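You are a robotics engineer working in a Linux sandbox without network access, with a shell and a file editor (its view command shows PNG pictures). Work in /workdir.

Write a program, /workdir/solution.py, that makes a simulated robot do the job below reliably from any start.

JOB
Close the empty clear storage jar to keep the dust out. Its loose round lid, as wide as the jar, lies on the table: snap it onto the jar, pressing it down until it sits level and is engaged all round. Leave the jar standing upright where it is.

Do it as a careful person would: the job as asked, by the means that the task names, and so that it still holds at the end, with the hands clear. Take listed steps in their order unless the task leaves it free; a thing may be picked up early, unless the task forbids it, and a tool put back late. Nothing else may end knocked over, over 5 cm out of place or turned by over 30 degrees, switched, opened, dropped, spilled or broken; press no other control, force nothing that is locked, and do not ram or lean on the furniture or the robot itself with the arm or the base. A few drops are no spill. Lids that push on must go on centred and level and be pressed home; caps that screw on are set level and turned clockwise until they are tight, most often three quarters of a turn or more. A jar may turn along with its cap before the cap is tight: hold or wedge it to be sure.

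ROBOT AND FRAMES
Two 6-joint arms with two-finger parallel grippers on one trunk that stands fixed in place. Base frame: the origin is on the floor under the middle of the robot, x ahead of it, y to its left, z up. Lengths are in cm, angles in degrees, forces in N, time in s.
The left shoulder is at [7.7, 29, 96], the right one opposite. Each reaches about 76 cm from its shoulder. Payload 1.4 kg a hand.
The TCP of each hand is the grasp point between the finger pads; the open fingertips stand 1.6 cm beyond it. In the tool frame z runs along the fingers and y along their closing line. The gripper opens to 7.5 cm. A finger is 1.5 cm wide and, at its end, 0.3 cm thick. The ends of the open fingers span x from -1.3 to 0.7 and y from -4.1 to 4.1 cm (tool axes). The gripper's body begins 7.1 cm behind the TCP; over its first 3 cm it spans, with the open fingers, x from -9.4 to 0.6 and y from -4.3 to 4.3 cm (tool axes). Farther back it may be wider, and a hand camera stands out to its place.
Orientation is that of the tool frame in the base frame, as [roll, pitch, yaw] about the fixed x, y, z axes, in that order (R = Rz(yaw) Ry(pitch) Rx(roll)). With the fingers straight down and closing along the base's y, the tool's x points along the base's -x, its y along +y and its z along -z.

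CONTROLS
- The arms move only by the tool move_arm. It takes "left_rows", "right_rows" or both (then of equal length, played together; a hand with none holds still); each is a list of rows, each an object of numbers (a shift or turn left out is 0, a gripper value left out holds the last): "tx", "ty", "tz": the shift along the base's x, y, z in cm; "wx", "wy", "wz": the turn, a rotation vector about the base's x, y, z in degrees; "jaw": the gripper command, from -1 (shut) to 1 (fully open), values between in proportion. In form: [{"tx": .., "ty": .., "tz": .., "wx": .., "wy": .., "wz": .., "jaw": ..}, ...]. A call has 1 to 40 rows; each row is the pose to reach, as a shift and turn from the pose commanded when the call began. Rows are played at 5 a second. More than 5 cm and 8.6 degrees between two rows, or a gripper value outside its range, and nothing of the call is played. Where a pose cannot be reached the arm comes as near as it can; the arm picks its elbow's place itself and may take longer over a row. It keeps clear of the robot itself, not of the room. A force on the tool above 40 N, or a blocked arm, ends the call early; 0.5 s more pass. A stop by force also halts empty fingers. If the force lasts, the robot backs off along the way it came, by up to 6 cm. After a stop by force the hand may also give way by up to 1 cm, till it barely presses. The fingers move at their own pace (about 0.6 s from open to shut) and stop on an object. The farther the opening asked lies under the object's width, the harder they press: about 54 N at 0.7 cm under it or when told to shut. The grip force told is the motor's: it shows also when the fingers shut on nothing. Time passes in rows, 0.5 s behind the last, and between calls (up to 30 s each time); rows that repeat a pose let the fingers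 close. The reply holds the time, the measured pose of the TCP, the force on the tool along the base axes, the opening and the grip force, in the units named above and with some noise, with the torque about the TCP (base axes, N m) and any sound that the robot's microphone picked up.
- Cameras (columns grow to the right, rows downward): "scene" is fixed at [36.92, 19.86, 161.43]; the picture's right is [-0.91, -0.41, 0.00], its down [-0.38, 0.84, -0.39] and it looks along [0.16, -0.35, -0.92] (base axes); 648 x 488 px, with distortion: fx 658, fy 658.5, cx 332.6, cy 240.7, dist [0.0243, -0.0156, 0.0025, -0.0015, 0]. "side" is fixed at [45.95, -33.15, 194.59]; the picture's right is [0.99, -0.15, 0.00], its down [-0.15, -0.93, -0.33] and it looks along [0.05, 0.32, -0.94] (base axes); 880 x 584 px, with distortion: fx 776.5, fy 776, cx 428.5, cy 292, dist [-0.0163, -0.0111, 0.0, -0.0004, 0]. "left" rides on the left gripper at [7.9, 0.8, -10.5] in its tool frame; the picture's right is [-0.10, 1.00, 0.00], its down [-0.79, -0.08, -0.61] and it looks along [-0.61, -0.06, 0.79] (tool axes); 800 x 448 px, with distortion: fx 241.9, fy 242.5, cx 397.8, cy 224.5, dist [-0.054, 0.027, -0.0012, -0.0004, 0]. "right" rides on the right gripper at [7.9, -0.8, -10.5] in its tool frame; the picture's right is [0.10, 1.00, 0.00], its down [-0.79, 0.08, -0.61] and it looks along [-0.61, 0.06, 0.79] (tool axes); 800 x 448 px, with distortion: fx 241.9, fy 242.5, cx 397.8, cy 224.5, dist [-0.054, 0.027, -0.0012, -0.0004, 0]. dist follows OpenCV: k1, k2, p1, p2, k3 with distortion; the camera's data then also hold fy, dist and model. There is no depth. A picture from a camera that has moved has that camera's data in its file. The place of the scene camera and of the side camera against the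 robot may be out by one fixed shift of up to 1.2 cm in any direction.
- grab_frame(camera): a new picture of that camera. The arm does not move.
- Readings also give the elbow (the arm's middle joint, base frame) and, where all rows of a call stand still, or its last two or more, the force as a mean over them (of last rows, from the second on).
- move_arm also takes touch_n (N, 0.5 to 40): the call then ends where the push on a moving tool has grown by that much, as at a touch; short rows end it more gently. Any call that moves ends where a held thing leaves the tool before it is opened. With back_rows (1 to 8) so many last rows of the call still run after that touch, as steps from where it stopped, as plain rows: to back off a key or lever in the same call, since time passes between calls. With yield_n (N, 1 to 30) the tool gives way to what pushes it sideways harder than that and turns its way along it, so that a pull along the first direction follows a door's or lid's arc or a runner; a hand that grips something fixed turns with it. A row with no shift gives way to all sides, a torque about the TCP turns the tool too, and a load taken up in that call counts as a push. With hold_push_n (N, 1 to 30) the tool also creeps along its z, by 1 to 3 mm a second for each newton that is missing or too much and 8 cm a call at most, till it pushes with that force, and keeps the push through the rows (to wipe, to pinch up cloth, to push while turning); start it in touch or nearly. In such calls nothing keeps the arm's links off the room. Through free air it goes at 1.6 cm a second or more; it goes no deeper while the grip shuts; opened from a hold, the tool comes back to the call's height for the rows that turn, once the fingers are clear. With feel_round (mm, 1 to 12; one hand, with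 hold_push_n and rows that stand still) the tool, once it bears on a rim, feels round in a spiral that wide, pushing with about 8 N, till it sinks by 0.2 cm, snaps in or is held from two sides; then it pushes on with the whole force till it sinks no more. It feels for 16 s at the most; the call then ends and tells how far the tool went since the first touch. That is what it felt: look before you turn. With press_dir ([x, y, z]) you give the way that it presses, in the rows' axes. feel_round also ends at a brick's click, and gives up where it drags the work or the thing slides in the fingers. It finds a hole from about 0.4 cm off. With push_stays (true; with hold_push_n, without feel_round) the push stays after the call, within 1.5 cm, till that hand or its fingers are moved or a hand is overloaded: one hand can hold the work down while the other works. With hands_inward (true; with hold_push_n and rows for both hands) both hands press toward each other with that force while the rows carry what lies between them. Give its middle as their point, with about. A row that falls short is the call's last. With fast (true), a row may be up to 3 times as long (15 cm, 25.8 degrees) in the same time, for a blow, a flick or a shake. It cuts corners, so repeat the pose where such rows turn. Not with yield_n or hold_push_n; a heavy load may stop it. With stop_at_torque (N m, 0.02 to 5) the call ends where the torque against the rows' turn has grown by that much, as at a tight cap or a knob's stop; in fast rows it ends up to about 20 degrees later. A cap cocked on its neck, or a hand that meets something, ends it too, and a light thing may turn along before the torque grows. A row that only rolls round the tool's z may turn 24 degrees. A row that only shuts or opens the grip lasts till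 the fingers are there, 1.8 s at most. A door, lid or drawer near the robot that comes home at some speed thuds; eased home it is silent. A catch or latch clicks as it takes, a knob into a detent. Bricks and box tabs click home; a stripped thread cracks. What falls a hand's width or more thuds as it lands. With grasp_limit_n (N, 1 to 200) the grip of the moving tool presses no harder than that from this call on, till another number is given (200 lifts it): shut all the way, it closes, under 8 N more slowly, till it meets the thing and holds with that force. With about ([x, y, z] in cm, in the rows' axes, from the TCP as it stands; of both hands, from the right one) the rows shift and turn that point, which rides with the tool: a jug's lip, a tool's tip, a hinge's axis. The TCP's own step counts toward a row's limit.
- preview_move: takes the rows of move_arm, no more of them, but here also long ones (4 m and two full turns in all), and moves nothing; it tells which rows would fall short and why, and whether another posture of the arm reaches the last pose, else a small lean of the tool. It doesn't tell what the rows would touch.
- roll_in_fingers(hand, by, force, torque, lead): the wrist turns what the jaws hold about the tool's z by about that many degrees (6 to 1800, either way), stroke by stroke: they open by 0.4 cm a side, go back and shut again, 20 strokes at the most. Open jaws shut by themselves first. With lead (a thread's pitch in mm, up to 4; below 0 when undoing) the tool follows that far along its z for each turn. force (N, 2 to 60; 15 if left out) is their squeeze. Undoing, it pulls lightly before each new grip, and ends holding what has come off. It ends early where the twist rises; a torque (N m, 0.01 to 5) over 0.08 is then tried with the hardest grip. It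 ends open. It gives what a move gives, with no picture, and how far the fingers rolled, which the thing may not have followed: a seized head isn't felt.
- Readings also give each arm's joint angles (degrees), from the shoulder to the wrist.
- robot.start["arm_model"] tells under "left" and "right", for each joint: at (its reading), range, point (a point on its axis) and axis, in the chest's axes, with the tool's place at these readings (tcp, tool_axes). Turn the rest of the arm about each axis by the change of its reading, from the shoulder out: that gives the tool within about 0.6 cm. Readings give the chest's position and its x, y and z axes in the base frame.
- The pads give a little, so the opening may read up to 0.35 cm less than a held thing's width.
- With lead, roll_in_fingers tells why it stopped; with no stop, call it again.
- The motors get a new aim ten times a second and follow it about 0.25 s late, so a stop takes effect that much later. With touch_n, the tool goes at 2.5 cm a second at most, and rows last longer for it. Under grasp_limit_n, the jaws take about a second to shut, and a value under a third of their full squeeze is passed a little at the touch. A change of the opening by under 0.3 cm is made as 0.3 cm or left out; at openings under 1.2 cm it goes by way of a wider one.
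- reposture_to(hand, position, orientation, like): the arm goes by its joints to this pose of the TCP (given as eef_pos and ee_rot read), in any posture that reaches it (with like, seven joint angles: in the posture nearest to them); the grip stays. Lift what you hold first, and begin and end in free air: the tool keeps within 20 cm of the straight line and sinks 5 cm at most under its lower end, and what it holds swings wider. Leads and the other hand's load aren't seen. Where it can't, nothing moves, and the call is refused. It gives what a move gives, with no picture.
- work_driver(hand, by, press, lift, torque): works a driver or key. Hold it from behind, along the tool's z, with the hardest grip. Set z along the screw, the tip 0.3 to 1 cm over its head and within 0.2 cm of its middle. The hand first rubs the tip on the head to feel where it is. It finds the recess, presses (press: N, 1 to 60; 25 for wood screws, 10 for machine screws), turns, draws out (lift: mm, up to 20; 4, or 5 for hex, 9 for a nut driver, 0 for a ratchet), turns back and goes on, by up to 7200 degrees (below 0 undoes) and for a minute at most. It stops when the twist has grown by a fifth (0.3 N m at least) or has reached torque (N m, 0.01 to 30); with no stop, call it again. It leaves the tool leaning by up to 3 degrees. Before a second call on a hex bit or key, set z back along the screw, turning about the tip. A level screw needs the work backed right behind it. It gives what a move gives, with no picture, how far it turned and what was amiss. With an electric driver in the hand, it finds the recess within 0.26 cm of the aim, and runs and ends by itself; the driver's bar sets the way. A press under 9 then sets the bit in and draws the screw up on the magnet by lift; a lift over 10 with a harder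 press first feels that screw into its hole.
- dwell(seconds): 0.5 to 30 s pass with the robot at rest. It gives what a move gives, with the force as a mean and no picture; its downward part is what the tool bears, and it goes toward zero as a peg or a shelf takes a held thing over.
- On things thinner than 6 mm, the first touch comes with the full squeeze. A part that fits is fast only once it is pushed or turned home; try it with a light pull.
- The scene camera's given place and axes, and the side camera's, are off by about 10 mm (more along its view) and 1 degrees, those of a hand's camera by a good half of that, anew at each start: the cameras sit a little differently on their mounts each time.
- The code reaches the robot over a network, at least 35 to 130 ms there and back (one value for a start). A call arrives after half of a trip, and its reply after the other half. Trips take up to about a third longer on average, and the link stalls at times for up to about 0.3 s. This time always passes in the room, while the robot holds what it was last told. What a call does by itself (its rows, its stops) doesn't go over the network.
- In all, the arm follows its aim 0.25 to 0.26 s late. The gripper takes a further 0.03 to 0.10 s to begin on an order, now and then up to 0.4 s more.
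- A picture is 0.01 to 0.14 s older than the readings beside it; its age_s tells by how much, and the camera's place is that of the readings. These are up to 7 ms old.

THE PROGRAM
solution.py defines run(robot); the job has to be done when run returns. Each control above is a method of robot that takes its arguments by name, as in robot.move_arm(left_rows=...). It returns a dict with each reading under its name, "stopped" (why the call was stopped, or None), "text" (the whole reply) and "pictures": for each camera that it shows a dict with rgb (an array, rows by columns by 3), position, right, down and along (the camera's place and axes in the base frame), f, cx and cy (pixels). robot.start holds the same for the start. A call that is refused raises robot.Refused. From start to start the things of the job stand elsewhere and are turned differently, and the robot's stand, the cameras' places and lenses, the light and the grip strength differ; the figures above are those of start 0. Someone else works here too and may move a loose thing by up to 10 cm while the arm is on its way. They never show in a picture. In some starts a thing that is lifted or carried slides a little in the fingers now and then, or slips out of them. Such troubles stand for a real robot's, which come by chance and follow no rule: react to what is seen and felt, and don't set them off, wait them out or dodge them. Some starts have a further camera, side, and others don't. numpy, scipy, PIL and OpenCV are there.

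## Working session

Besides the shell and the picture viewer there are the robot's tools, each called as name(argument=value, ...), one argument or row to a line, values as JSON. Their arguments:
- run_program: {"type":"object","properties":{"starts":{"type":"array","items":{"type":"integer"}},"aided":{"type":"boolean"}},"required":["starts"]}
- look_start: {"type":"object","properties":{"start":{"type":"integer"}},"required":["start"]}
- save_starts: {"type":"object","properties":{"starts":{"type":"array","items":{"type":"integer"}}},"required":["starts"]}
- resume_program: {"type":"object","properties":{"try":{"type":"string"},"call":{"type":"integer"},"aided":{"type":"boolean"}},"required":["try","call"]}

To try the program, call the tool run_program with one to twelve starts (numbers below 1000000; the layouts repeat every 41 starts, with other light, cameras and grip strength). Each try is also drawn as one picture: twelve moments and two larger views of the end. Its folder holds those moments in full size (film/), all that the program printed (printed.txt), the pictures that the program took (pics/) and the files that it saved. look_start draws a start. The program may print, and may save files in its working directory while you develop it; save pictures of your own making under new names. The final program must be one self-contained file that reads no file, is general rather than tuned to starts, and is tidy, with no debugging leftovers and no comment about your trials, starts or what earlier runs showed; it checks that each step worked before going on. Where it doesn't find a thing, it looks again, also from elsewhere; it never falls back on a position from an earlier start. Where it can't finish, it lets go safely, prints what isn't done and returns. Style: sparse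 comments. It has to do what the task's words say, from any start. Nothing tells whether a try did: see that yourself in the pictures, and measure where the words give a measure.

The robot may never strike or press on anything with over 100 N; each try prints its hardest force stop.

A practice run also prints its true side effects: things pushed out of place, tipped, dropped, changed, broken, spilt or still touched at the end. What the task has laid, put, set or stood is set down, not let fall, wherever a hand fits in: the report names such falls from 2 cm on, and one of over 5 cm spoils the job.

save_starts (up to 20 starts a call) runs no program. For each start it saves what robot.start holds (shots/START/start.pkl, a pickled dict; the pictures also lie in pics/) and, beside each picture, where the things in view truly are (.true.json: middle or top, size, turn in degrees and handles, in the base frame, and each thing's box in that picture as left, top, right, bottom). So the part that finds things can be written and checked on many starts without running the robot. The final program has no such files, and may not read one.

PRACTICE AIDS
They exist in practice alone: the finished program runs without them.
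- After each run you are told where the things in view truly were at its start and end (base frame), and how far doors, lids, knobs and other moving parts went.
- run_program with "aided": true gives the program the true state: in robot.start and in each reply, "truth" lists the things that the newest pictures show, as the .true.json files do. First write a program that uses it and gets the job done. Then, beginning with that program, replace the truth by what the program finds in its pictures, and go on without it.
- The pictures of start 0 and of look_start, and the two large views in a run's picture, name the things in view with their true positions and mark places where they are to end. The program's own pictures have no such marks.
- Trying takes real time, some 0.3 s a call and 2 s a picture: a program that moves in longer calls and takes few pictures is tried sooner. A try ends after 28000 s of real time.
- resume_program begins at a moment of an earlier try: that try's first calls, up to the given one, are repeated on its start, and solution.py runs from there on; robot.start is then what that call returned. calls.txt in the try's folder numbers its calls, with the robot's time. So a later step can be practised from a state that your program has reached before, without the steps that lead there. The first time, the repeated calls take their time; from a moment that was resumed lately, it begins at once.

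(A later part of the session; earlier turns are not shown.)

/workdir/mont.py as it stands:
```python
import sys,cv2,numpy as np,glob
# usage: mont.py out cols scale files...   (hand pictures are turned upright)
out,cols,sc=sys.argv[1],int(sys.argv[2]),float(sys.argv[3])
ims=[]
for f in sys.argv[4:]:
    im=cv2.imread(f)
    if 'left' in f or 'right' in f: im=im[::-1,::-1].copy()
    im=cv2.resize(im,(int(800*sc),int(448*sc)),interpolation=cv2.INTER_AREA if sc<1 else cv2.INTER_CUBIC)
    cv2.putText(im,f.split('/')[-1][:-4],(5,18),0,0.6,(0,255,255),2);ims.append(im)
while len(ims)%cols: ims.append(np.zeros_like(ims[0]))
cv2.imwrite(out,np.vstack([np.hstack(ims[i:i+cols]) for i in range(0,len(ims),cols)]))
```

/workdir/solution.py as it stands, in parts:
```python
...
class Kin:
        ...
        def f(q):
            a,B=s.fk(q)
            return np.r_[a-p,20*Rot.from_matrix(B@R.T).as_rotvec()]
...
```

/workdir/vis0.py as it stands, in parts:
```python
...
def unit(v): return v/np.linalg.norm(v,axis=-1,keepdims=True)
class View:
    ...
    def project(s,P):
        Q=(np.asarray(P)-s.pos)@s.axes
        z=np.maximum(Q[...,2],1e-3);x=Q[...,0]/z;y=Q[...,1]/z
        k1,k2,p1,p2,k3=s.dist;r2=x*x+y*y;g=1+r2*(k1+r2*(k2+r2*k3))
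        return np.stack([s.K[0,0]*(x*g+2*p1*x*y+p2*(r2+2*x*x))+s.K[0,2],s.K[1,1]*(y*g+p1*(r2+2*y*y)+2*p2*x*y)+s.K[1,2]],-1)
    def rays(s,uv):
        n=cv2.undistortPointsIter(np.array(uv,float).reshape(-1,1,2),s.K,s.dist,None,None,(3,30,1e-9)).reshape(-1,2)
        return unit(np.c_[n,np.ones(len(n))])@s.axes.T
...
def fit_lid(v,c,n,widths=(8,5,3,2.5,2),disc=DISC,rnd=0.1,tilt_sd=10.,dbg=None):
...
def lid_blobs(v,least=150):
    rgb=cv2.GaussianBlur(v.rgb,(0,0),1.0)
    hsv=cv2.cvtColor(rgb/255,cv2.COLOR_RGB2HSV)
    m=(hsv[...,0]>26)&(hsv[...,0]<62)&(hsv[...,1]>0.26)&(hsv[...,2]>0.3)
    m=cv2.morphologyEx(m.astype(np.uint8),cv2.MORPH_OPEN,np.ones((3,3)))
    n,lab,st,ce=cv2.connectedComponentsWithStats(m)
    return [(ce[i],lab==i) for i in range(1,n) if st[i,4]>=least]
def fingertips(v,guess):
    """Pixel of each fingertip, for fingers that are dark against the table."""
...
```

```bash
cd /workdir; cut -c1-260 runs/$(ls runs | tail -1)/printed.txt | sed 's/  */ /g'
```

```text
 right t=4.1 cmd [ 64. -10. 93.] err [-0.1 0.16 0.51] rot [ 0.29 -0.43 -0.28] F [1.7 1. 2. ] T [-0.02 0.05 -0.08] w 7.51 gf 0.1 stop None pics []
step cmd [ 1. 1. 1. -1. 1. 1.] meas [ 0.77 -0.02 1.11 -0.98 0.92 0.92] err [-0.23 -1.02 0.11 0.02 -0.08 -0.08] p [ 0.1 -0.2 0.97] F [3.7 0. 1.5]
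step cmd [ 2. 2. 2. -2. 2. 2.] meas [ 1.95 1.36 1.7 -1.53 1.9 1.8 ] err [-0.05 -0.64 -0.3 0.47 -0.1 -0.2 ] p [ 0.02 -0.04 0.75] F [6.2 0.7 1.6]
step cmd [ 3. 3. 3. -3. 3. 3.] meas [ 2.92 2.06 3.22 -2.8 2.83 2.76] err [-0.08 -0.94 0.22 0.2 -0.17 -0.24] p [-0.02 -0.07 0.78] F [-3.6 -3.1 0.1]
step cmd [ 2.6 2.6 2.6 -2.6 2.6 2.6] meas [ 2.71 2.12 2.8 -2.76 2.67 2.66] err [ 0.11 -0.48 0.2 -0.16 0.07 0.06] p [-0.01 0.1 0.39] F [5.7 1.3 1.3]
step cmd [ 2.2 2.2 2.2 -2.2 2.2 2.2] meas [ 2.47 2.03 2.32 -2.08 2.51 2.49] err [ 0.27 -0.17 0.12 0.12 0.31 0.29] p [-0.14 0.18 0.08] F [-8.1 -1.6 -2.2]
step cmd [ 1.8 1.8 1.8 -1.8 1.8 1.8] meas [ 1.9 1.89 2.32 -2.08 1.82 2.07] err [ 0.1 0.09 0.52 -0.28 0.02 0.27] p [-0.14 0.07 -0.38] F [-7.3 -2.4 -1.8]
step cmd [ 1.4 1.4 1.4 -1.4 1.4 1.4] meas [ 1.57 1.89 1.98 -1.84 1.63 1.53] err [ 0.17 0.49 0.58 -0.44 0.23 0.13] p [-0.14 0.08 -0.79] F [-0.6 0.7 -1.5]
step cmd [ 1. 1. 1. -1. 1. 1.] meas [ 1.15 1.76 1.29 -1.24 1.11 1.08] err [ 0.15 0.76 0.29 -0.24 0.11 0.08] p [-0.13 0.1 -0.93] F [5.2 3.2 0. ]
step cmd [ 0.6 0.6 0.6 -0.6 0.6 0.6] meas [ 0.83 1.66 1.27 -0.93 1.02 0.99] err [ 0.23 1.06 0.67 -0.33 0.42 0.39] p [-0.26 0.07 -1.48] F [ 0.2 0.5 -3.2]
step cmd [ 0.2 0.2 0.2 -0.2 0.2 0.2] meas [ 0.47 1.4 0.54 -0.44 0.68 0.5 ] err [ 0.27 1.2 0.34 -0.24 0.48 0.3 ] p [-0.17 0.12 -1.41] F [ 3. 1.4 -2. ]
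step cmd [0. 0. 0. 0. 0. 0.] meas [0.27 1.09 0.04 0.07 0.38 0.29] err [0.27 1.09 0.04 0.07 0.38 0.29] p [-0.17 0.16 -1.17] F [ 7.6 3. -0.6]
step cmd [0. 0. 0. 0. 0. 0.] meas [0.23 1.11 0.07 0.02 0.25 0.26] err [0.23 1.11 0.07 0.02 0.25 0.26] p [-0.16 0.15 -1.2 ] F [ 2.5 0.8 -0.9]
step cmd [ 0.4 0.4 0.4 -0.4 0.4 0.4] meas [ 0.42 1.17 0.22 -0.29 0.34 0.25] err [ 0.02 0.77 -0.18 0.11 -0.06 -0.15] p [-0.04 0.01 -0.7 ] F [8.6 2.5 1. ]
step cmd [ 0.8 0.8 0.8 -0.8 0.8 0.8] meas [ 0.54 1.2 0.85 -0.75 0.34 0.77] err [-0.26 0.4 0.05 0.05 -0.46 -0.03] p [-0.01 -0.16 -0.46] F [1.5 0.7 0.6]
step cmd [ 1.2 1.2 1.2 -1.2 1.2 1.2] meas [ 1.07 1.3 0.8 -0.99 0.9 0.93] err [-0.13 0.1 -0.4 0.21 -0.3 -0.27] p [ 0.09 -0.05 0.12] F [ 3.9 0.6 -0.4]
step cmd [ 1.6 1.6 1.6 -1.6 1.6 1.6] meas [ 1.45 1.23 2.07 -1.78 1.49 1.36] err [-0.15 -0.37 0.47 -0.18 -0.11 -0.24] p [-0.02 -0.17 0.11] F [-4.8 -2.9 -1.1]
step cmd [ 2. 2. 2. -2. 2. 2.] meas [ 1.78 1.44 1.91 -1.62 1.69 1.9 ] err [-0.22 -0.56 -0.09 0.38 -0.31 -0.1 ] p [ 0.01 -0.16 0.55] F [-6.7 -3.2 -2. ]
dither cmd [0. 0. 0. 0. 0. 0.] meas [0.06 0.62 0.12 0.16 0.13 0.13] err [0.06 0.62 0.12 0.16 0.13 0.13] p [-0.14 -0.01 -0.76] F [ 6.3 1.7 -0.3]
dither cmd [ 0.3 0.3 0.3 -0.3 0.3 0.3] meas [ 0.28 0.4 0.47 -0.57 0.25 0.36] err [-0.02 0.1 0.17 -0.27 -0.05 0.06] p [ 0.03 0. -0.16] F [-3.2 -0.8 -1.1]
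dither cmd [ 0.1 0.1 0.1 -0.1 0.1 0.1] meas [ 0.06 0.44 -0.69 0.74 -0.14 0.06] err [-0.04 0.34 -0.79 0.84 -0.24 -0.04] p [-0.05 0.01 -0.02] F [ 0.3 0. -0.4]
dither cmd [ 1. 1. 1. -1. 1. 1.] meas [ 1.12 1.23 0.97 -0.79 1.17 1.12] err [ 0.12 0.23 -0.03 0.21 0.17 0.12] p [-0.11 0.06 -0.27] F [4.3 1. 1.1]
dither cmd [-1. -1. -1. 1. -1. -1.] meas [-1.06 -0.93 -1.29 1.43 -1.06 -0.93] err [-0.06 0.07 -0.29 0.43 -0.06 0.07] p [-0.04 -0.06 0.02] F [-1.5 -0.3 0.9]
dither cmd [0. 0. 0. 0. 0. 0.] meas [-0.03 -0.14 -0.43 0.37 -0.13 0.07] err [-0.03 -0.14 -0.43 0.37 -0.13 0.07] p [0.02 0.02 0.35] F [3.1 1.2 0.5]
 right t=39.5 cmd [ 39. -10. 98.] err [ 0.36 0.02 -0.36] rot [-0.09 -0.03 0.16] F [4.4 3.2 0.9] T [ 0.01 -0.02 0.03] w 7.51 gf 0.1 stop None pics []
 left t=43.1 cmd [64. 15. 93.] err [-0.3 -0.03 0.35] rot [ 0.02 -0.21 0.27] F [-8. 1.4 -1.4] T [0.01 0.05 0.05] w 7.51 gf 0.0 stop None pics []
step cmd [ 1. 1. 1. -1. 1. 1.] meas [ 0.72 0.17 1.21 -0.68 0.71 0.73] err [-0.28 -0.83 0.21 0.32 -0.29 -0.27] p [-0.07 0.26 0.62] F [-1.6 1.6 1.5]
step cmd [ 2. 2. 2. -2. 2. 2.] meas [ 1.83 0.92 2.14 -1.94 1.45 1.82] err [-0.17 -1.08 0.14 0.06 -0.55 -0.18] p [0.03 0.03 0.98] F [0.5 0.9 2. ]
step cmd [ 3. 3. 3. -3. 3. 3.] meas [ 2.68 2.19 2.78 -2.61 2.33 2.64] err [-0.32 -0.81 -0.22 0.39 -0.67 -0.36] p [0.1 0.14 0.87] F [-5.1 1.3 1.6]
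step cmd [ 2.6 2.6 2.6 -2.6 2.6 2.6] meas [ 2.54 2.1 2.55 -2.21 2.29 2.61] err [-0.06 -0.5 -0.05 0.39 -0.31 0.01] p [-0.07 -0.01 0.44] F [-8.1 1.7 -1.3]
step cmd [ 2.2 2.2 2.2 -2.2 2.2 2.2] meas [ 2.33 2.13 2.37 -2.06 2.16 2.46] err [ 0.13 -0.07 0.17 0.14 -0.04 0.26] p [-0.16 -0.13 -0.07] F [-3.2 -0.7 -1.1]
step cmd [ 1.8 1.8 1.8 -1.8 1.8 1.8] meas [ 2.04 2.13 2.12 -1.81 2.09 2.17] err [ 0.24 0.33 0.32 -0.01 0.29 0.37] p [-0.21 -0.14 -0.54] F [-4.3 0. -1.5]
step cmd [ 1.4 1.4 1.4 -1.4 1.4 1.4] meas [ 1.61 2.04 2.15 -1.86 1.83 1.55] err [ 0.21 0.64 0.75 -0.46 0.43 0.15] p [-0.23 -0.05 -1.04] F [ 2.6 -1.8 -1.2]
step cmd [ 1. 1. 1. -1. 1. 1.] meas [ 1.27 1.93 1.22 -0.93 1.6 1.3 ] err [0.27 0.93 0.22 0.07 0.6 0.3 ] p [-0.22 -0.07 -1.1 ] F [-1.5 -0.1 -1.9]
step cmd [ 0.6 0.6 0.6 -0.6 0.6 0.6] meas [ 0.89 1.56 0.98 -0.73 1.21 0.87] err [ 0.29 0.96 0.38 -0.13 0.61 0.27] p [-0.21 -0.09 -1.19] F [ 0.2 -0.6 -2.6]
step cmd [ 0.2 0.2 0.2 -0.2 0.2 0.2] meas [ 0.5 1.12 0.71 -0.43 0.81 0.44] err [ 0.3 0.92 0.51 -0.23 0.61 0.24] p [-0.21 -0.1 -1.22] F [-1.5 0.2 -2.3]
step cmd [0. 0. 0. 0. 0. 0.] meas [ 0.26 0.83 0.45 -0.18 0.51 0.12] err [ 0.26 0.83 0.45 -0.18 0.51 0.12] p [-0.19 -0.09 -1.1 ] F [11.7 -3.6 0. ]
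step cmd [0. 0. 0. 0. 0. 0.] meas [0.26 0.93 0.27 0. 0.51 0.12] err [0.26 0.93 0.27 0. 0.51 0.12] p [-0.19 -0.09 -1.12] F [ 2. -0.9 -0.8]
step cmd [ 0.4 0.4 0.4 -0.4 0.4 0.4] meas [ 0.39 0.87 0.66 -0.62 0.57 0.28] err [-0.01 0.47 0.26 -0.22 0.17 -0.12] p [-0.03 0.08 -0.59] F [ 8.2 -2.1 1.7]
step cmd [ 0.8 0.8 0.8 -0.8 0.8 0.8] meas [ 0.62 0.96 1.1 -1.16 0.63 0.44] err [-0.18 0.16 0.3 -0.36 -0.17 -0.36] p [ 0.04 0.16 -0.28] F [ 6.6 -1.1 1.6]
step cmd [ 1.2 1.2 1.2 -1.2 1.2 1.2] meas [ 1.08 1. 1.26 -1.35 1.09 0.92] err [-0.12 -0.2 0.06 -0.15 -0.11 -0.28] p [0.07 0.1 0.2 ] F [ 3.2 -0.6 2.2]
step cmd [ 1.6 1.6 1.6 -1.6 1.6 1.6] meas [ 1.33 1.07 1.8 -1.47 1.03 1.4 ] err [-0.27 -0.53 0.2 0.13 -0.57 -0.2 ] p [-0.04 0.15 0.36] F [-2.5 2. -0.3]
step cmd [ 2. 2. 2. -2. 2. 2.] meas [ 1.74 1.09 1.88 -1.85 1.63 1.91] err [-0.26 -0.91 -0.12 0.15 -0.37 -0.09] p [0.12 0.14 0.96] F [ 1.5 -0.7 1.8]
dither cmd [0. 0. 0. 0. 0. 0.] meas [ 0. 0.41 0.14 -0.05 -0.07 -0.07] err [ 0. 0.41 0.14 -0.05 -0.07 -0.07] p [-0.06 0. -0.5 ] F [10.9 -3.4 1. ]
dither cmd [ 0.3 0.3 0.3 -0.3 0.3 0.3] meas [0.36 0.4 0.2 0. 0.39 0.4 ] err [ 0.06 0.1 -0.1 0.3 0.09 0.1 ] p [-0.08 -0.02 -0.11] F [-1.8 1.4 -1.5]
dither cmd [ 0.1 0.1 0.1 -0.1 0.1 0.1] meas [0.17 0.32 0.37 0.01 0.19 0.19] err [0.07 0.22 0.27 0.11 0.09 0.09] p [-0.16 -0.01 -0.44] F [ 7.7 -2.4 0.7]
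dither cmd [ 1. 1. 1. -1. 1. 1.] meas [ 1.11 0.95 1.34 -0.88 1.03 0.87] err [ 0.11 -0.05 0.34 0.12 0.03 -0.13] p [-0.19 -0.04 -0.2 ] F [ 3.2 -1.1 0.1]
dither cmd [-1. -1. -1. 1. -1. -1.] meas [-0.84 -1.09 -1.23 1.23 -0.73 -1. ] err [ 0.16 -0.09 -0.23 0.23 0.27 0. ] p [-0.02 -0.09 0.2 ] F [-0.3 0.5 1.3]
dither cmd [0. 0. 0. 0. 0. 0.] meas [0. 0.21 0.44 0.05 0.3 0. ] err [0. 0.21 0.44 0.05 0.3 0. ] p [-0.17 0.13 -0.52] F [-3.2 0.8 -1.2]
 left t=78.5 cmd [39. 15. 98.] err [ 0.26 0.17 -0.35] rot [ 0.12 0.07 -0.28] F [ 4.9 -2.5 1.6] T [ 0.03 -0.07 -0.01] w 7.51 gf 0.0 stop None pics []
```

```bash
cd /workdir; cat > arm1.py <<'E'
import pickle
np.set_printoptions(precision=2,suppress=True,linewidth=200)
UP=np.array([0,0,1.])
def rv(R): return Rot.from_matrix(R).as_rotvec(degrees=True)
def mat(v): return Rot.from_rotvec(v,degrees=True).as_matrix()
def ori(yaw,lean): return mat([0,0,yaw])@mat([0,-lean,0])@np.diag([-1.,1,-1])
def heading(yaw): return np.array([np.cos(np.radians(yaw)),np.sin(np.radians(yaw)),0])
LOG=[]
def dump(): pickle.dump(LOG,open('log.pkl','wb'))
SLACK=np.array([0.22,0.95,0.25,0.25,0.3,0.22])
TIPS=np.array([[0.6,-3.85,1.55],[0.6,3.85,1.55]])
class Arm:
    def __init__(s,robot,side):
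        s.robot,s.side=robot,side;st=robot.start;m=st['arm_model'][side]
        s.keep=[i for i,r in enumerate(m['range']) if r[1]>r[0]]
        g=lambda k:np.array(m[k],float)[s.keep]
        C=np.array(st['chest position'])
        s.at,s.rng,s.ax,s.pt=g('at'),g('range'),unit(g('axis')),g('point')+C
        s.tcp=np.array(m['tcp'])+C;s.R0=Rot.from_matrix(np.array(m['tool_axes']).T).as_matrix()
        s.read(st);s.cp,s.cR=s.p.copy(),s.R.copy();s.cq=s.q.copy()
        v=View(st['pictures'][side]);s.cam_t=s.R.T@(v.pos-s.p);s.cam_R=s.R.T@v.axes
        s.E=np.eye(3)
    def fk(s,q,jac=False):
        M=Rot.from_rotvec(s.ax*(q-s.at)[:,None],degrees=True).as_matrix()
        R=np.eye(3);t=np.zeros(3);A=[];P=[]
        for i in range(6):
            A.append(R@s.ax[i]);P.append(R@s.pt[i]+t)
            t=t+R@(s.pt[i]-M[i]@s.pt[i]);R=R@M[i]
        p=R@s.tcp+t
        if jac: return p,R@s.R0,np.r_[np.radians(np.cross(A,p-np.array(P))).T,np.array(A).T]
        return p,R@s.R0
    def ik(s,p,R,q,w=0.3):
        W=np.array([1,1,1,w,w,w])
        for _ in range(60):
            a,B,J=s.fk(q,True);e=W*np.r_[p-a,rv(R@B.T)];J=W[:,None]*J
            d=np.linalg.solve(J.T@J+1e-4*np.eye(6),J.T@e);d*=min(1,15/max(np.abs(d).max(),1e-9))
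            q=np.clip(q+d,s.rng[:,0]+1,s.rng[:,1]-1)
            if np.abs(d).max()<1e-3: break
        return q,np.linalg.norm(e)
    def read(s,r):
        g=lambda k:np.array(r[s.side+'_'+k],float)
        s.r=r;s.p=g('eef_pos');s.R=Rot.from_euler('xyz',g('ee_rot'),degrees=True).as_matrix()
        s.F=g('ft_force');s.T=g('torque');s.w=float(g('grip_width'));s.gf=float(g('finger_force'))
        s.q=s.ik(s.p,s.R,g('joint angles')[s.keep])[0]
    def play(s,qs,jaw=None,**kw):
        for i in range(0,len(qs),40):
            rows=[]
            for q in qs[i:i+40]:
                a,B=s.fk(q);row=dict(zip(('tx','ty','tz','wx','wy','wz'),map(float,np.r_[a-s.cp,rv(B@s.cR.T)])))
                if jaw is not None: row['jaw']=jaw
                rows.append(row)
            r=s.robot.move_arm(**{s.side+'_rows':rows},**kw);s.read(r);s.cp,s.cR,s.cq=a,B,q
            LOG.append(('move',s.side,dict(q=s.q,cq=q,p=s.p,R=s.R,F=s.F,T=s.T,w=s.w,clock=r['clock'],stop=r['stopped'])))
            if r['stopped']: print('STOP',r['stopped']);break
        return r
    def go(s,p,R=None,step=2.5,turn=5,jaw=None,**kw):
        R=s.R if R is None else R@s.E.T
        d=np.array(p,float)-s.p;w=rv(R@s.R.T)
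        n=int(max(1,np.ceil(np.linalg.norm(d)/step),np.ceil(np.linalg.norm(w)/turn)))
        q=s.q;qs=[]
        for t in np.arange(1,n+1)/n:
            q2,e=s.ik(s.p+d*t,mat(w*t)@s.R,q);qs.append(q2+SLACK*np.clip((q2-q)*n/0.15,-1,1));q=q2
        if e>0.1: print('unreachable',e)
        return s.play(qs+[qs[-1],q],jaw,**kw)
    def fine(s,p,R=None,tol=0.08,tries=4,**kw):
        R=s.R if R is None else R@s.E.T
        for k in range(tries):
            e=np.r_[p-s.p,rv(R@s.R.T)]
            if np.linalg.norm(e[:3])<tol and np.linalg.norm(e[3:])<0.9: break
            W=np.array([1,1,1,.05,.05,.05]);J=W[:,None]*s.fk(s.q,True)[2]
            d=np.linalg.solve(J.T@J+np.diag([.02,.12,.02,.02,.02,.02])**2,J.T@(W*e))
            q=s.q+d;push=q+SLACK*np.clip(d/0.12,-1,1)
            s.play([push,push,q],**kw)
            print('   fine',e[:3],'d',d,'->',p-s.p,rv(R@s.R.T))
    def true(s): return s.R@s.E
    def yaw_to(s,p): return np.degrees(np.arctan2(p[1]-s.pt[0,1],p[0]-s.pt[0,0]))
    def look(s):
        r=s.robot.grab_frame(camera=s.side);c=r['pictures'][s.side];T=s.true()
        LOG.append(('pic',s.side,c,dict(p=s.p,R=s.R,E=s.E,cam_t=s.cam_t,cam_R=s.cam_R,q=s.q,truth=r.get('truth'),w=s.w)))
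        s.truth={t['name'][:3]:t for t in r.get('truth',[])}
        return View(c,s.p+T@s.cam_t,T@s.cam_R)
    def calibrate(s):
        v=s.look();v.pos,v.axes=s.cam_t,s.cam_R
        tips=fingertips(v,v.project(TIPS))
        def res(x):
            v.pos,v.axes=s.cam_t+x[:3],mat(x[3:])@s.cam_R
            return np.r_[(v.project(TIPS)-tips).ravel()/0.4,x[:3]/0.5,x[3:]/0.6]
        x=least_squares(res,np.zeros(6)).x;res(x);s.cam_t,s.cam_R=v.pos,v.axes
        print('tips',tips.ravel(),'mount',x)
    def level(s,n):
        T=s.true();s.E=s.R.T@mat(np.degrees(np.cross(n,UP)))@T
def find_lid(v,guess,n=UP):
    u=v.project(guess);b=min(lid_blobs(v),key=lambda b:np.linalg.norm(b[0]-u))
    c=v.pos+v.rays(b[0])[0]*np.linalg.norm(guess-v.pos)+[0,0,.5]
    return fit_lid(v,c,n,disc=1.03,rnd=0.06)
def snap(robot,cam):
    r=robot.grab_frame(camera=cam);LOG.append(('pic',cam,r['pictures'][cam],dict(truth=r.get('truth'))))
def truth(A,name):
    A.look();t=A.truth.get(name);return t and (t['centre'],t['tilt'])
E
cat > exp.py <<'E'
def run(robot):
  try:
    R=Arm(robot,'right');L=Arm(robot,'left')
    T={t['name'][:3]:np.array(t['centre']) for t in robot.start['truth']}
    lid=T['lid']+[0,0,.9];jar=T['gla']
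    y=R.yaw_to(lid);u=heading(y)
    R.go([*(lid-8*u)[:2],92],ori(y,22));R.calibrate()
    def measure():
        c,n,sc,rms=find_lid(R.look(),lid);T0=R.true();R.level(n);c=R.p+R.true()@T0.T@(c-R.p)
        print('lid',c,np.degrees(n[:2]),round(sc,2),'E',rv(R.E));return c
    lid=measure()
    R.go(lid-3*u+[0,0,7],ori(y,42));lid=measure()
    R.go(lid-.5*u+[0,0,4],ori(y,42));lid=measure()
    O=ori(y,42);grip=lid-[0,0,0.55]-O@np.array([0,0,0.9])
    R.fine(grip+[0,0,2.2],O);lid=measure()
    grip=lid-[0,0,0.55]-O@np.array([0,0,0.9])
    yl=L.yaw_to(lid);L.go(lid-15*heading(yl)+[0,6,8],ori(yl-8,35));L.look()
    R.go(grip,O,step=0.6);print('down',R.p-grip,R.F);R.fine(grip,O);R.look();L.look()
    R.play([R.q]*5,jaw=-1,grasp_limit_n=25);print('grip',R.w,R.gf);R.look();L.look()
    R.go(R.p+[0,0,6],O,step=1);print('up',R.w,truth(R,'lid'),R.p);L.look()
  finally: dump()
E
cat vis0.py arm1.py exp.py > solution.py
```

```text
(no output)
```

run_program(
  starts=[22],
  aided=true,
)

```text
start 22: the program ran to its end; ended at 27 s after 26 calls; force stops 0; side effects: jar/cap is still touched; picture: runs/005_start22/film.png
truly, at the start (base frame, cm): glass storage jar middle [60.1, -0.3, 79.7], turned -143.0 degrees; lid middle [64.0, -10.0, 74.9], turned -90.0 degrees
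truly, at the end (base frame, cm): glass storage jar middle [60.1, -0.3, 79.7], turned -143.0 degrees; lid middle [63.8, -10.0, 80.2], turned -90.0 degrees; circuit board middle [87.5, -8.5, 74.8], turned -86.0 degrees; solder reel middle [85.3, -20.7, 75.5], turned -90.0 degrees; turret board middle [88.0, 2.5, 74.9], turned -96.0 degrees; yellow-violet-red power resistor middle [94.5, -11.0, 74.8], turned -90.0 degrees; glass fuse middle [94.2, -17.8, 74.7], turned -90.0 degrees; brown-black-orange power resistor middle [96.1, -11.0, 74.8], turned -88.0 degrees; glass fuse middle [96.0, -17.8, 74.7], turned -90.0 degrees; parts tray middle [98.5, -13.0, 74.9], turned -90.0 degrees; axial capacitor middle [98.7, -12.5, 74.9], turned -90.0 degrees; soldering iron middle [92.4, -30.0, 79.1], turned 180.0 degrees; brass wool tip cleaner middle [87.0, -39.5, 75.6], turned -90.0 degrees; axial capacitor middle [101.3, -12.5, 74.9], turned -90.0 degrees; soldering iron cradle middle [96.5, -30.0, 77.3], turned 0.0 degrees; soldering station switch middle [107.4, -20.7, 80.4], turned to -0.0 degrees (shut 0.0, open 24.0)
truly, parts that move: soldering station switch turns from 0 (shut) to 24 (open) degrees: -0 at the start, -0 to -0 on the way, -0 at the end
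tips [330.56 180.   462.5  192.75] mount [-0.73  0.15 -0.52  0.2  -0.32 -0.49]
lid [64.42 -9.82 75.1 ] [-0.14 -0.99] 0.94 E [ 0.83  0.45 -0.33]
lid [64.66 -9.75 75.53] [-0.    0.67] 0.99 E [0.37 0.23 0.1 ]
lid [64.59 -9.81 75.58] [-0.6  -0.39] 0.92 E [ 0.5   0.93 -0.02]
   fine [-0.31 -0.17 -1.42] d [-0.1   0.32  2.88 -3.35 -0.2  -0.13] -> [-0.08 -0.07  0.15] [ 0.43 -0.73  0.05]
   fine [-0.08 -0.07  0.15] d [-0.08 -0.27  0.1   0.33 -0.18  0.01] -> [0.13 0.02 0.37] [ 0.35 -1.18 -0.05]
   fine [0.13 0.02 0.37] d [-0.   -0.26 -0.2   0.14  0.05 -0.  ] -> [-0.11 -0.05  0.05] [ 0.25 -0.68  0.01]
   fine [-0.11 -0.05  0.05] d [-0.02 -0.22  0.24  0.14 -0.04 -0.01] -> [0.08 0.05 0.2 ] [ 0.45 -1.25  0.01]
lid [64.63 -9.9  75.55] [-0.23 -0.01] 0.95 E [0.45 1.15 0.02]
down [-0.02 -0.01  0.12] [ 6.1  2.  -2. ]
   fine [ 0.02  0.01 -0.12] d [ 0.    0.1   0.2  -0.48 -0.03 -0.1 ] -> [ 0.06 -0.05 -0.02] [0.01 0.06 0.08]
   fine [ 0.06 -0.05 -0.02] d [-0.08  0.07 -0.01 -0.17 -0.1  -0.09] -> [ 0.04 -0.06 -0.05] [0.01 0.06 0.08]
   fine [ 0.04 -0.06 -0.05] d [-0.09  0.07  0.05 -0.2  -0.1  -0.09] -> [ 0.01 -0.01 -0.07] [0.01 0.06 0.18]
grip 6.88 21.1
up 6.88 ([63.8, -10.0, 80.2], 1) [ 63.93 -10.12  81.11]
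```

```bash
cd /workdir; P=runs/005_start22/pics; ls $P | grep png | tr '\n' ' '; python3 mont.py pics/a.png 2 1 $(ls $P/*right.png | sed -n '2p;8p;9p') $(ls $P/*left.png | sed -n '3p;4p;5p')
```

```text
000_left.png 000_right.png 000_scene.png 000_side.png 002_right.png 003_right.png 006_right.png 008_right.png 014_right.png 017_left.png 023_right.png 024_left.png 026_right.png 027_left.png 029_right.png 030_left.png 
```

View /workdir/pics/a.png

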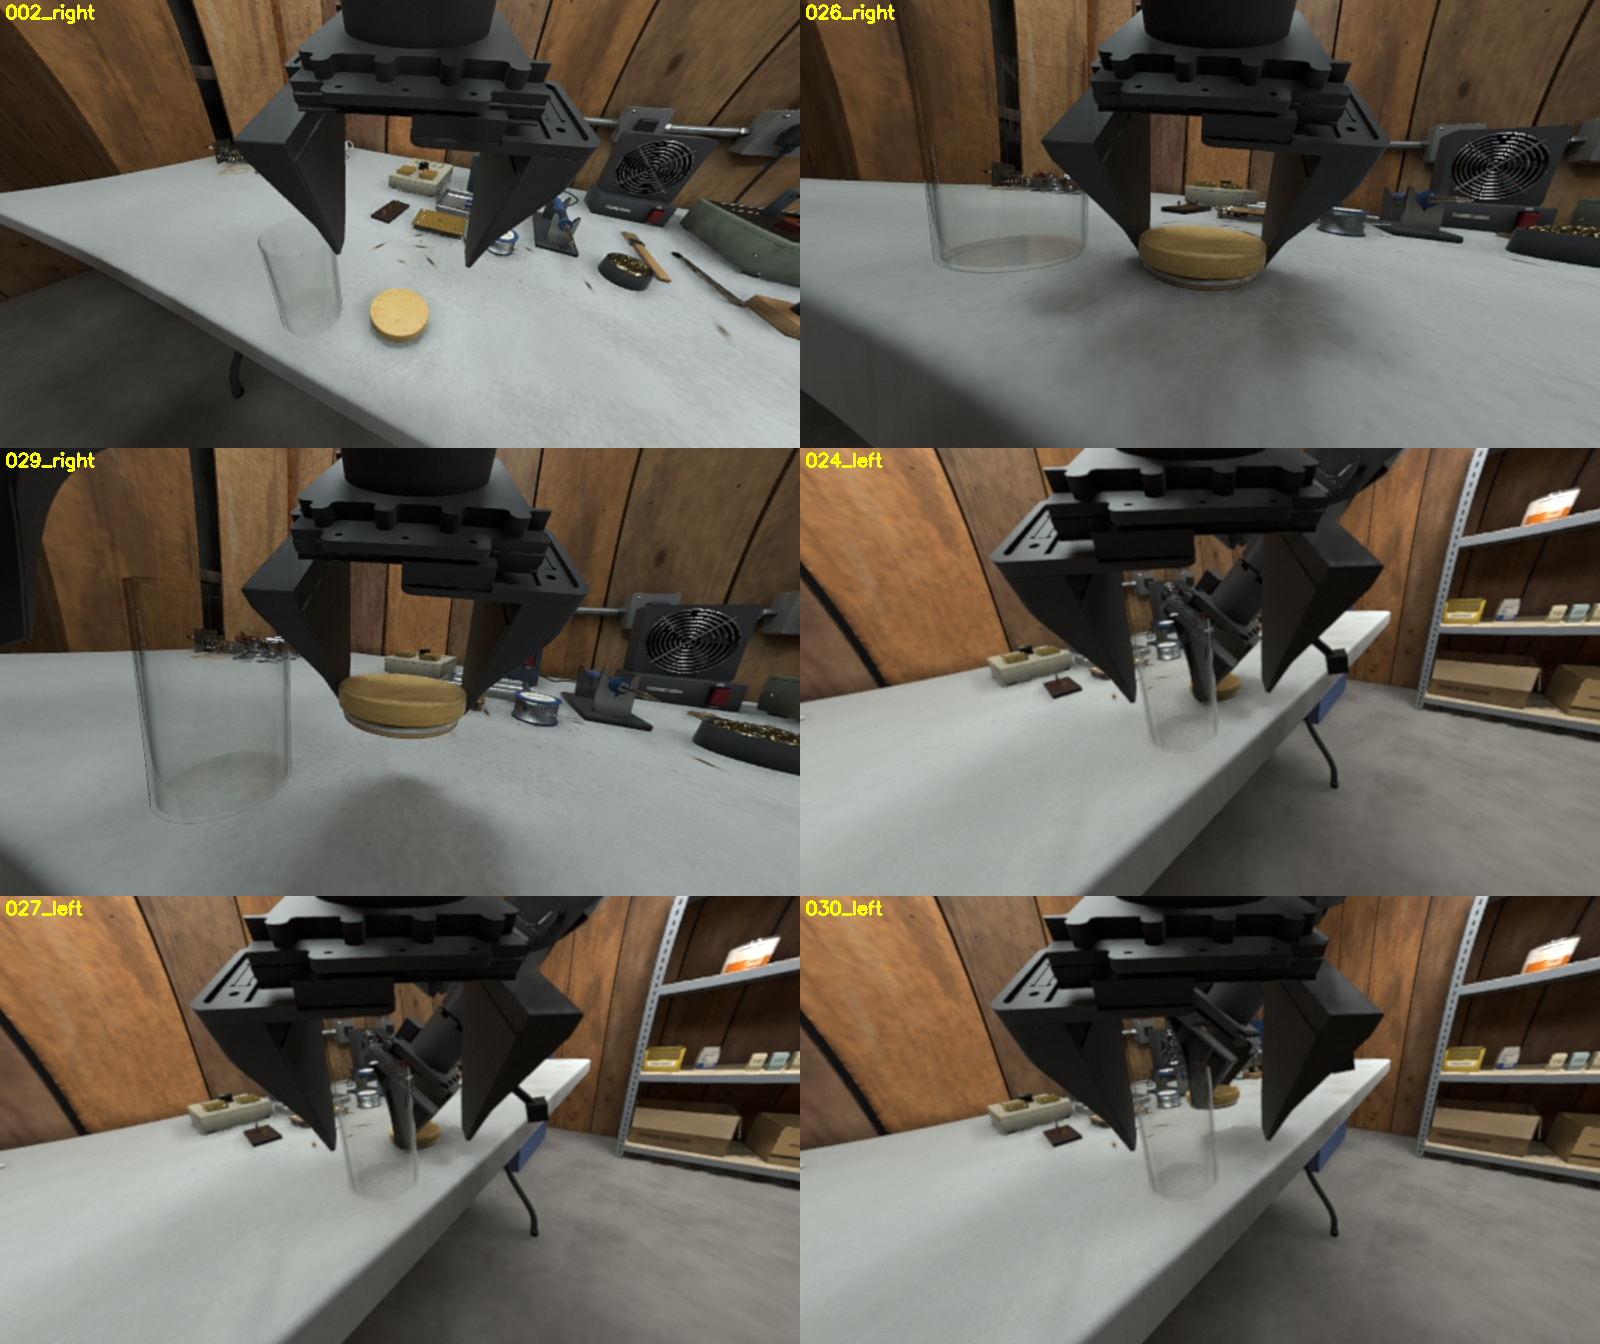

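```bash
cd /workdir; cat > t4.py <<'E'
exec(open('vis0.py').read());exec(open('arm1.py').read())
class Rb: start=pickle.load(open('shots/1/start.pkl','rb'))
L=pickle.load(open('runs/003_start1/log.pkl','rb'))
A={s:Arm(Rb,s) for s in('left','right')}
X=[];Y=[]
for e in L:
    if e[0]=='move':
        a=A[e[1]];r=e[2][-1];a.cp=a.cp+[r['tx'],r['ty'],r['tz']];a.cR=mat([r['wx'],r['wy'],r['wz']])@a.cR
        a.read(e[4]);cq=a.ik(a.cp,a.cR,a.q)[0];J=a.fk(a.q,True)[2]
        tau=(np.degrees(J[:3])/100).T@a.F+J[3:].T@a.T
        X.append(np.radians(a.q-cq));Y.append(tau)
X=np.array(X);Y=np.array(Y)
for i in range(6): print(i,np.polyfit(X[:,i],Y[:,i],1),np.corrcoef(X[:,i],Y[:,i])[0,1].round(2),Y[:,i].std().round(2))
E
python3 t4.py
cat > exp.py <<'E'
KJ=np.array([80,80,80,40,20,20.])
def pick(R,lid,lean=42):
    y=R.yaw_to(lid);u=heading(y)
    R.go([*(lid-8*u)[:2],92],ori(y,22));R.calibrate()
    def measure():
        c,n,sc,rms=find_lid(R.look(),lid);T0=R.true();R.level(n);c=R.p+R.true()@T0.T@(c-R.p)
        return c
    lid=measure();O=ori(y,lean)
    R.go(lid-3*u+[0,0,7],O);lid=measure()
    grip=lid-[0,0,0.55]-O@np.array([0,0,0.9])
    R.go(grip+[0,0,2.2],O);lid=measure()
    grip=lid-[0,0,0.55]-O@np.array([0,0,0.9])
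    R.go(grip,O,step=0.6);R.fine(grip,O,tries=2)
    R.play([R.q]*5,jaw=-1,grasp_limit_n=25);print('grip',R.w,R.gf,'E',rv(R.E))
    R.go(R.p+[0,0,15],O,step=2)
def state(A,tag):
    A.look();t=A.truth;f=lambda k:(t[k]['centre'],t[k]['tilt']) if k in t else None
    snd=[l for l in A.r['text'].split('\n') if 'sound' in l or 'hear' in l or 'click' in l]
    print(tag,'p',A.p,'F',A.F,'lid',f('lid'),'jar',f('gla'),snd)
def run(robot):
  try:
    R=Arm(robot,'right');L=Arm(robot,'left')
    T={t['name'][:3]:np.array(t['centre']) for t in robot.start['truth']}
    lid=T['lid']+[0,0,.9];jar=T['gla']
    pick(R,lid)
    y=R.yaw_to(jar);O=ori(y,42);u=heading(y)
    R.go([*jar[:2],89.5],O);state(R,'over')
    yl=L.yaw_to(jar);L.go(jar-13*heading(yl)+[0,9,9],ori(yl-20,35));L.look()
    for h in (1.0,0.4):
        c=np.array(R.truth['lid']['centre']);R.fine(R.p+[*jar[:2],86.4+h]-c,O);state(R,'fine')
    L.look()
    q0=R.q.copy();J=R.fk(q0,True)[2]
    p0=R.p.copy()
    for dz in (0.6,1.2,2.0):
        q=R.ik(p0-[0,0,dz],R.R,q0)[0];R.play([q+[0,.9,.2,0,0,0]]*3);state(R,f'down{dz}');L.look()
    R.play([R.q]*5,jaw=1);state(R,'open');L.look()
    R.go(R.p+[0,0,4]-2*u,O,step=1);state(R,'clear');L.look()
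    R.play([R.q]*4,jaw=-1)
    top=np.array(R.truth['lid']['centre'])+[0,0,.9]
    p=top-O@np.array([.6,0,1.55])
    R.go(p+[0,0,1],O);R.go(p,O,step=.4);state(R,'touch')
    q0=R.q.copy();J=R.fk(q0,True)[2];Jt=np.degrees(J[:3]+np.cross(np.radians(J[3:].T),O@np.array([.6,0,1.55])).T)/100
    for F in (3,6,10,14,18,22,26,30):
        q=q0+np.degrees(Jt.T@[0,0,-F]/KJ)
        r=R.play([(q+R.cq)/2,q,q]);state(R,f'press{F}');print('    dq',R.q-q0,'cq',q-R.q,'tau',(np.degrees(J[:3])/100).T@R.F+J[3:].T@R.T)
        if r['stopped']:break
    print(r['text'][-300:]);L.look()
    R.play([R.cq+(q0-R.cq)*t for t in np.linspace(.2,1,5)]);R.go(R.p+[0,0,4]-2*u,O);state(R,'end');L.look()
  finally: dump()
E
sed -i "s/            print('   fine'.*/            pass/" arm1.py; cat vis0.py arm1.py exp.py > solution.py
```

```text
0 [76.57 -0.1 ] 0.37 0.38
1 [-12.09  -0.07] -0.21 0.51
2 [129.93   0.68] 0.88 1.06
3 [-8.7   0.31] -0.08 0.76
4 [-3.63  0.02] -0.08 0.12
5 [12.37 -0.01] 0.68 0.05
```

run_program(
  starts=[22],
  aided=true,
)

```text
start 22: the program crashed; ended at 52 s after 55 calls; force stops 0; side effects: none; picture: runs/006_start22/film.png
truly, at the start (base frame, cm): glass storage jar middle [60.1, -0.3, 79.7], turned -143.0 degrees; lid middle [64.0, -10.0, 74.9], turned -90.0 degrees
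truly, at the end (base frame, cm): glass storage jar middle [60.8, 0.1, 79.7], turned -142.0 degrees; lid middle [60.8, 0.1, 85.7], turned -79.0 degrees; turret board middle [88.0, 2.5, 74.9], turned -96.0 degrees; circuit board middle [87.5, -8.5, 74.8], turned -86.0 degrees; solder reel middle [85.3, -20.7, 75.5], turned -90.0 degrees; yellow-violet-red power resistor middle [94.5, -11.0, 74.8], turned -90.0 degrees; brown-black-orange power resistor middle [96.1, -11.0, 74.8], turned -88.0 degrees; glass fuse middle [94.2, -17.8, 74.7], turned -90.0 degrees; axial capacitor middle [98.7, -12.5, 74.9], turned -90.0 degrees; glass fuse middle [96.0, -17.8, 74.7], turned -90.0 degrees; parts tray middle [98.5, -13.0, 74.9], turned -90.0 degrees; axial capacitor middle [101.3, -12.5, 74.9], turned -90.0 degrees
 74.7], 0) []
touch p [60.39 -0.24 88.42] F [ 0.3 -0.1  0.8] lid ([60.8, 0.1, 85.8], 0) jar ([96.0, -17.8, 74.7], 0) []
press3 p [60.49 -0.22 88.35] F [-0.8  0.   3.3] lid ([60.9, 0.1, 85.8], 1) jar ([96.0, -17.8, 74.7], 0) []
    dq [-0.03  0.12  0.03 -0.36 -0.02 -0.02] cq [0.03 1.18 0.81 0.96 0.04 0.02] tau [ 0.22 -1.94 -1.13 -0.32 -0.03  0.01]
press6 p [60.75 -0.04 88.24] F [3.5 2.3 6.1] lid ([60.8, 0.1, 85.8], 0) jar ([96.0, -17.8, 74.7], 0) []
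    dq [ 0.02  0.12  0.84 -2.16  0.04 -0.06] cq [-0.02  2.48  0.85  3.36 -0.01  0.05] tau [ 0.18 -4.04 -3.37 -1.73 -0.05  0.04]
press10 p [60.91  0.09 88.08] F [1.4 0.3 8.1] lid ([60.8, 0.1, 85.8], 0) jar ([96.0, -17.8, 74.7], 0) []
    dq [ 0.03  0.22  1.36 -3.37 -0.05 -0.05] cq [-0.03  4.12  1.45  5.38  0.1   0.04] tau [-0.24 -4.94 -3.41 -1.34  0.09 -0.06]
STOP stopped in row 3 (right hand): the arm was blocked (hand on something outside); the commanded pose is now the measured one
press14 p [61.85  0.6  88.53] F [1.  0.1 0.7] lid ([60.8, 0.1, 85.7], 0) jar ([96.0, -17.8, 74.7], 0) ['heard: snap']
    dq [ 0.05  0.39  1.81 -7.1   0.06 -0.02] cq [-0.05  5.68  2.11  9.91  0.01  0.01] tau [-0.24 -0.63 -0.63 -0.43  0.06 -0.01]
w a turn about the tool's z of: [120.0, -120.0]
chest position: [-0.01, -0.01, 95.99]
chest axes: [[1.0, 0.0, 0.0], [0.0, 1.0, 0.0], [0.0, 0.0, 1.0]]
heard: snap
stops so far: 1
stopped in row 3 (right hand): the arm was blocked (hand on something outside); the commanded pose is now the measured one
unreachable 3.137104093677518
Traceback (most recent call last):
  File "solution.py", line 241, in run
    R.play([R.cq+(q0-R.cq)*t for t in np.linspace(.2,1,5)]);R.go(R.p+[0,0,4]-2*u,O);state(R,'end');L.look()
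                                                            ~~~~^^^^^^^^^^^^^^^^^^^
  File "solution.py", line 158, in go
    return s.play(qs+[qs[-1],q],jaw,**kw)
           ~~~~~~^^^^^^^^^^^^^^^^^^^^^^^^
  File "solution.py", line 146, in play
    r=s.robot.move_arm(**{s.side+'_rows':rows},**kw);s.read(r);s.cp,s.cR,s.cq=a,B,q
Refused: row 1 steps farther than a row can; nothing moved
```

```bash
cd /workdir; D=runs/$(ls runs | tail -1); head -12 $D/printed.txt | sed 's/  */ /g'; ls $D/pics | grep png | tr '\n' ' '
```

```text
tips [330.54 180.25 462.44 192.5 ] mount [-0.73 0.15 -0.53 0.12 -0.32 -0.34]
grip 6.88 21.1 E [ 0.66 1.08 -0.11]
over p [59.83 -0.42 89.6 ] F [ 1.3 2.1 -0.6] lid ([59.7, -0.4, 88.7], 0) jar ([96.0, -17.8, 74.7], 0) []
fine p [60.22 -0.35 88.32] F [-4.4 -3.2 -0.4] lid ([60.1, -0.3, 87.4], 0) jar ([96.0, -17.8, 74.7], 0) []
fine p [60.19 -0.33 87.69] F [1.2 0.6 1.1] lid ([60.1, -0.3, 86.8], 0) jar ([96.0, -17.8, 74.7], 0) []
down0.6 p [60.13 -0.43 87. ] F [-4.3 -2.1 1.4] lid ([60.0, -0.3, 86.2], 0) jar ([96.0, -17.8, 74.7], 0) []
down1.2 p [60.31 -0.29 86.82] F [-0.2 0.7 1.6] lid ([60.2, -0.2, 86.0], 1) jar ([96.0, -17.8, 74.7], 0) []
down2.0 p [60.9 0.03 86.74] F [3.7 1.9 3.9] lid ([60.8, 0.1, 85.9], 3) jar ([96.0, -17.8, 74.7], 0) []
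open p [60.64 -0.07 86.14] F [ 3.7 1.8 -0.7] lid ([60.7, 0.0, 85.8], 0) jar ([96.0, -17.8, 74.7], 0) []
clear p [59. -1.08 90.01] F [-3.2 -1. -0.8] lid ([60.7, 0.0, 85.8], 0) jar ([96.0, -17.8, 74.7], 0) []
touch p [60.39 -0.24 88.42] F [ 0.3 -0.1 0.8] lid ([60.8, 0.1, 85.8], 0) jar ([96.0, -17.8, 74.7], 0) []
press3 p [60.49 -0.22 88.35] F [-0.8 0. 3.3] lid ([60.9, 0.1, 85.8], 1) jar ([96.0, -17.8, 74.7], 0) []
000_left.png 000_right.png 000_scene.png 000_side.png 002_right.png 003_right.png 006_right.png 008_right.png 017_right.png 019_left.png 024_right.png 029_right.png 030_left.png 032_right.png 033_left.png 035_right.png 036_left.png 039_right.png 040_left.png 042_right.png 043_left.png 045_right.png 046_left.png 051_right.png 053_right.png 056_right.png 058_right.png 060_right.png 061_left.png 
```

```bash
cd /workdir; cat > crop.py <<'E'
import sys,cv2,numpy as np
# crop.py out cols scale  file:x:y:w:h ...  (coordinates in the upright picture)
out,cols,S=sys.argv[1],int(sys.argv[2]),float(sys.argv[3]);ims=[]
for a in sys.argv[4:]:
    f,x,y,w,h=a.split(':');x,y,w,h=map(int,(x,y,w,h));im=cv2.imread(f)
    if 'left' in f or 'right' in f: im=im[::-1,::-1].copy()
    im=cv2.resize(cv2.getRectSubPix(im,(w,h),(x,y)),None,fx=S,fy=S,interpolation=cv2.INTER_CUBIC)
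    cv2.putText(im,f.split('/')[-1][:-4],(5,18),0,0.6,(0,255,255),2);ims.append(im)
while len(ims)%cols: ims.append(np.zeros_like(ims[0]))
cv2.imwrite(out,np.vstack([np.hstack(ims[i:i+cols]) for i in range(0,len(ims),cols)]))
E
P=runs/006_start22/pics; python3 crop.py pics/a.png 3 3 $(for i in 024 029 032 042 045 060; do echo $P/${i}_right.png:400:300:200:170; done)  $(for i in 030 046 061; do echo $P/${i}_left.png:460:250:200:170; done)
```

```text
(no output)
```

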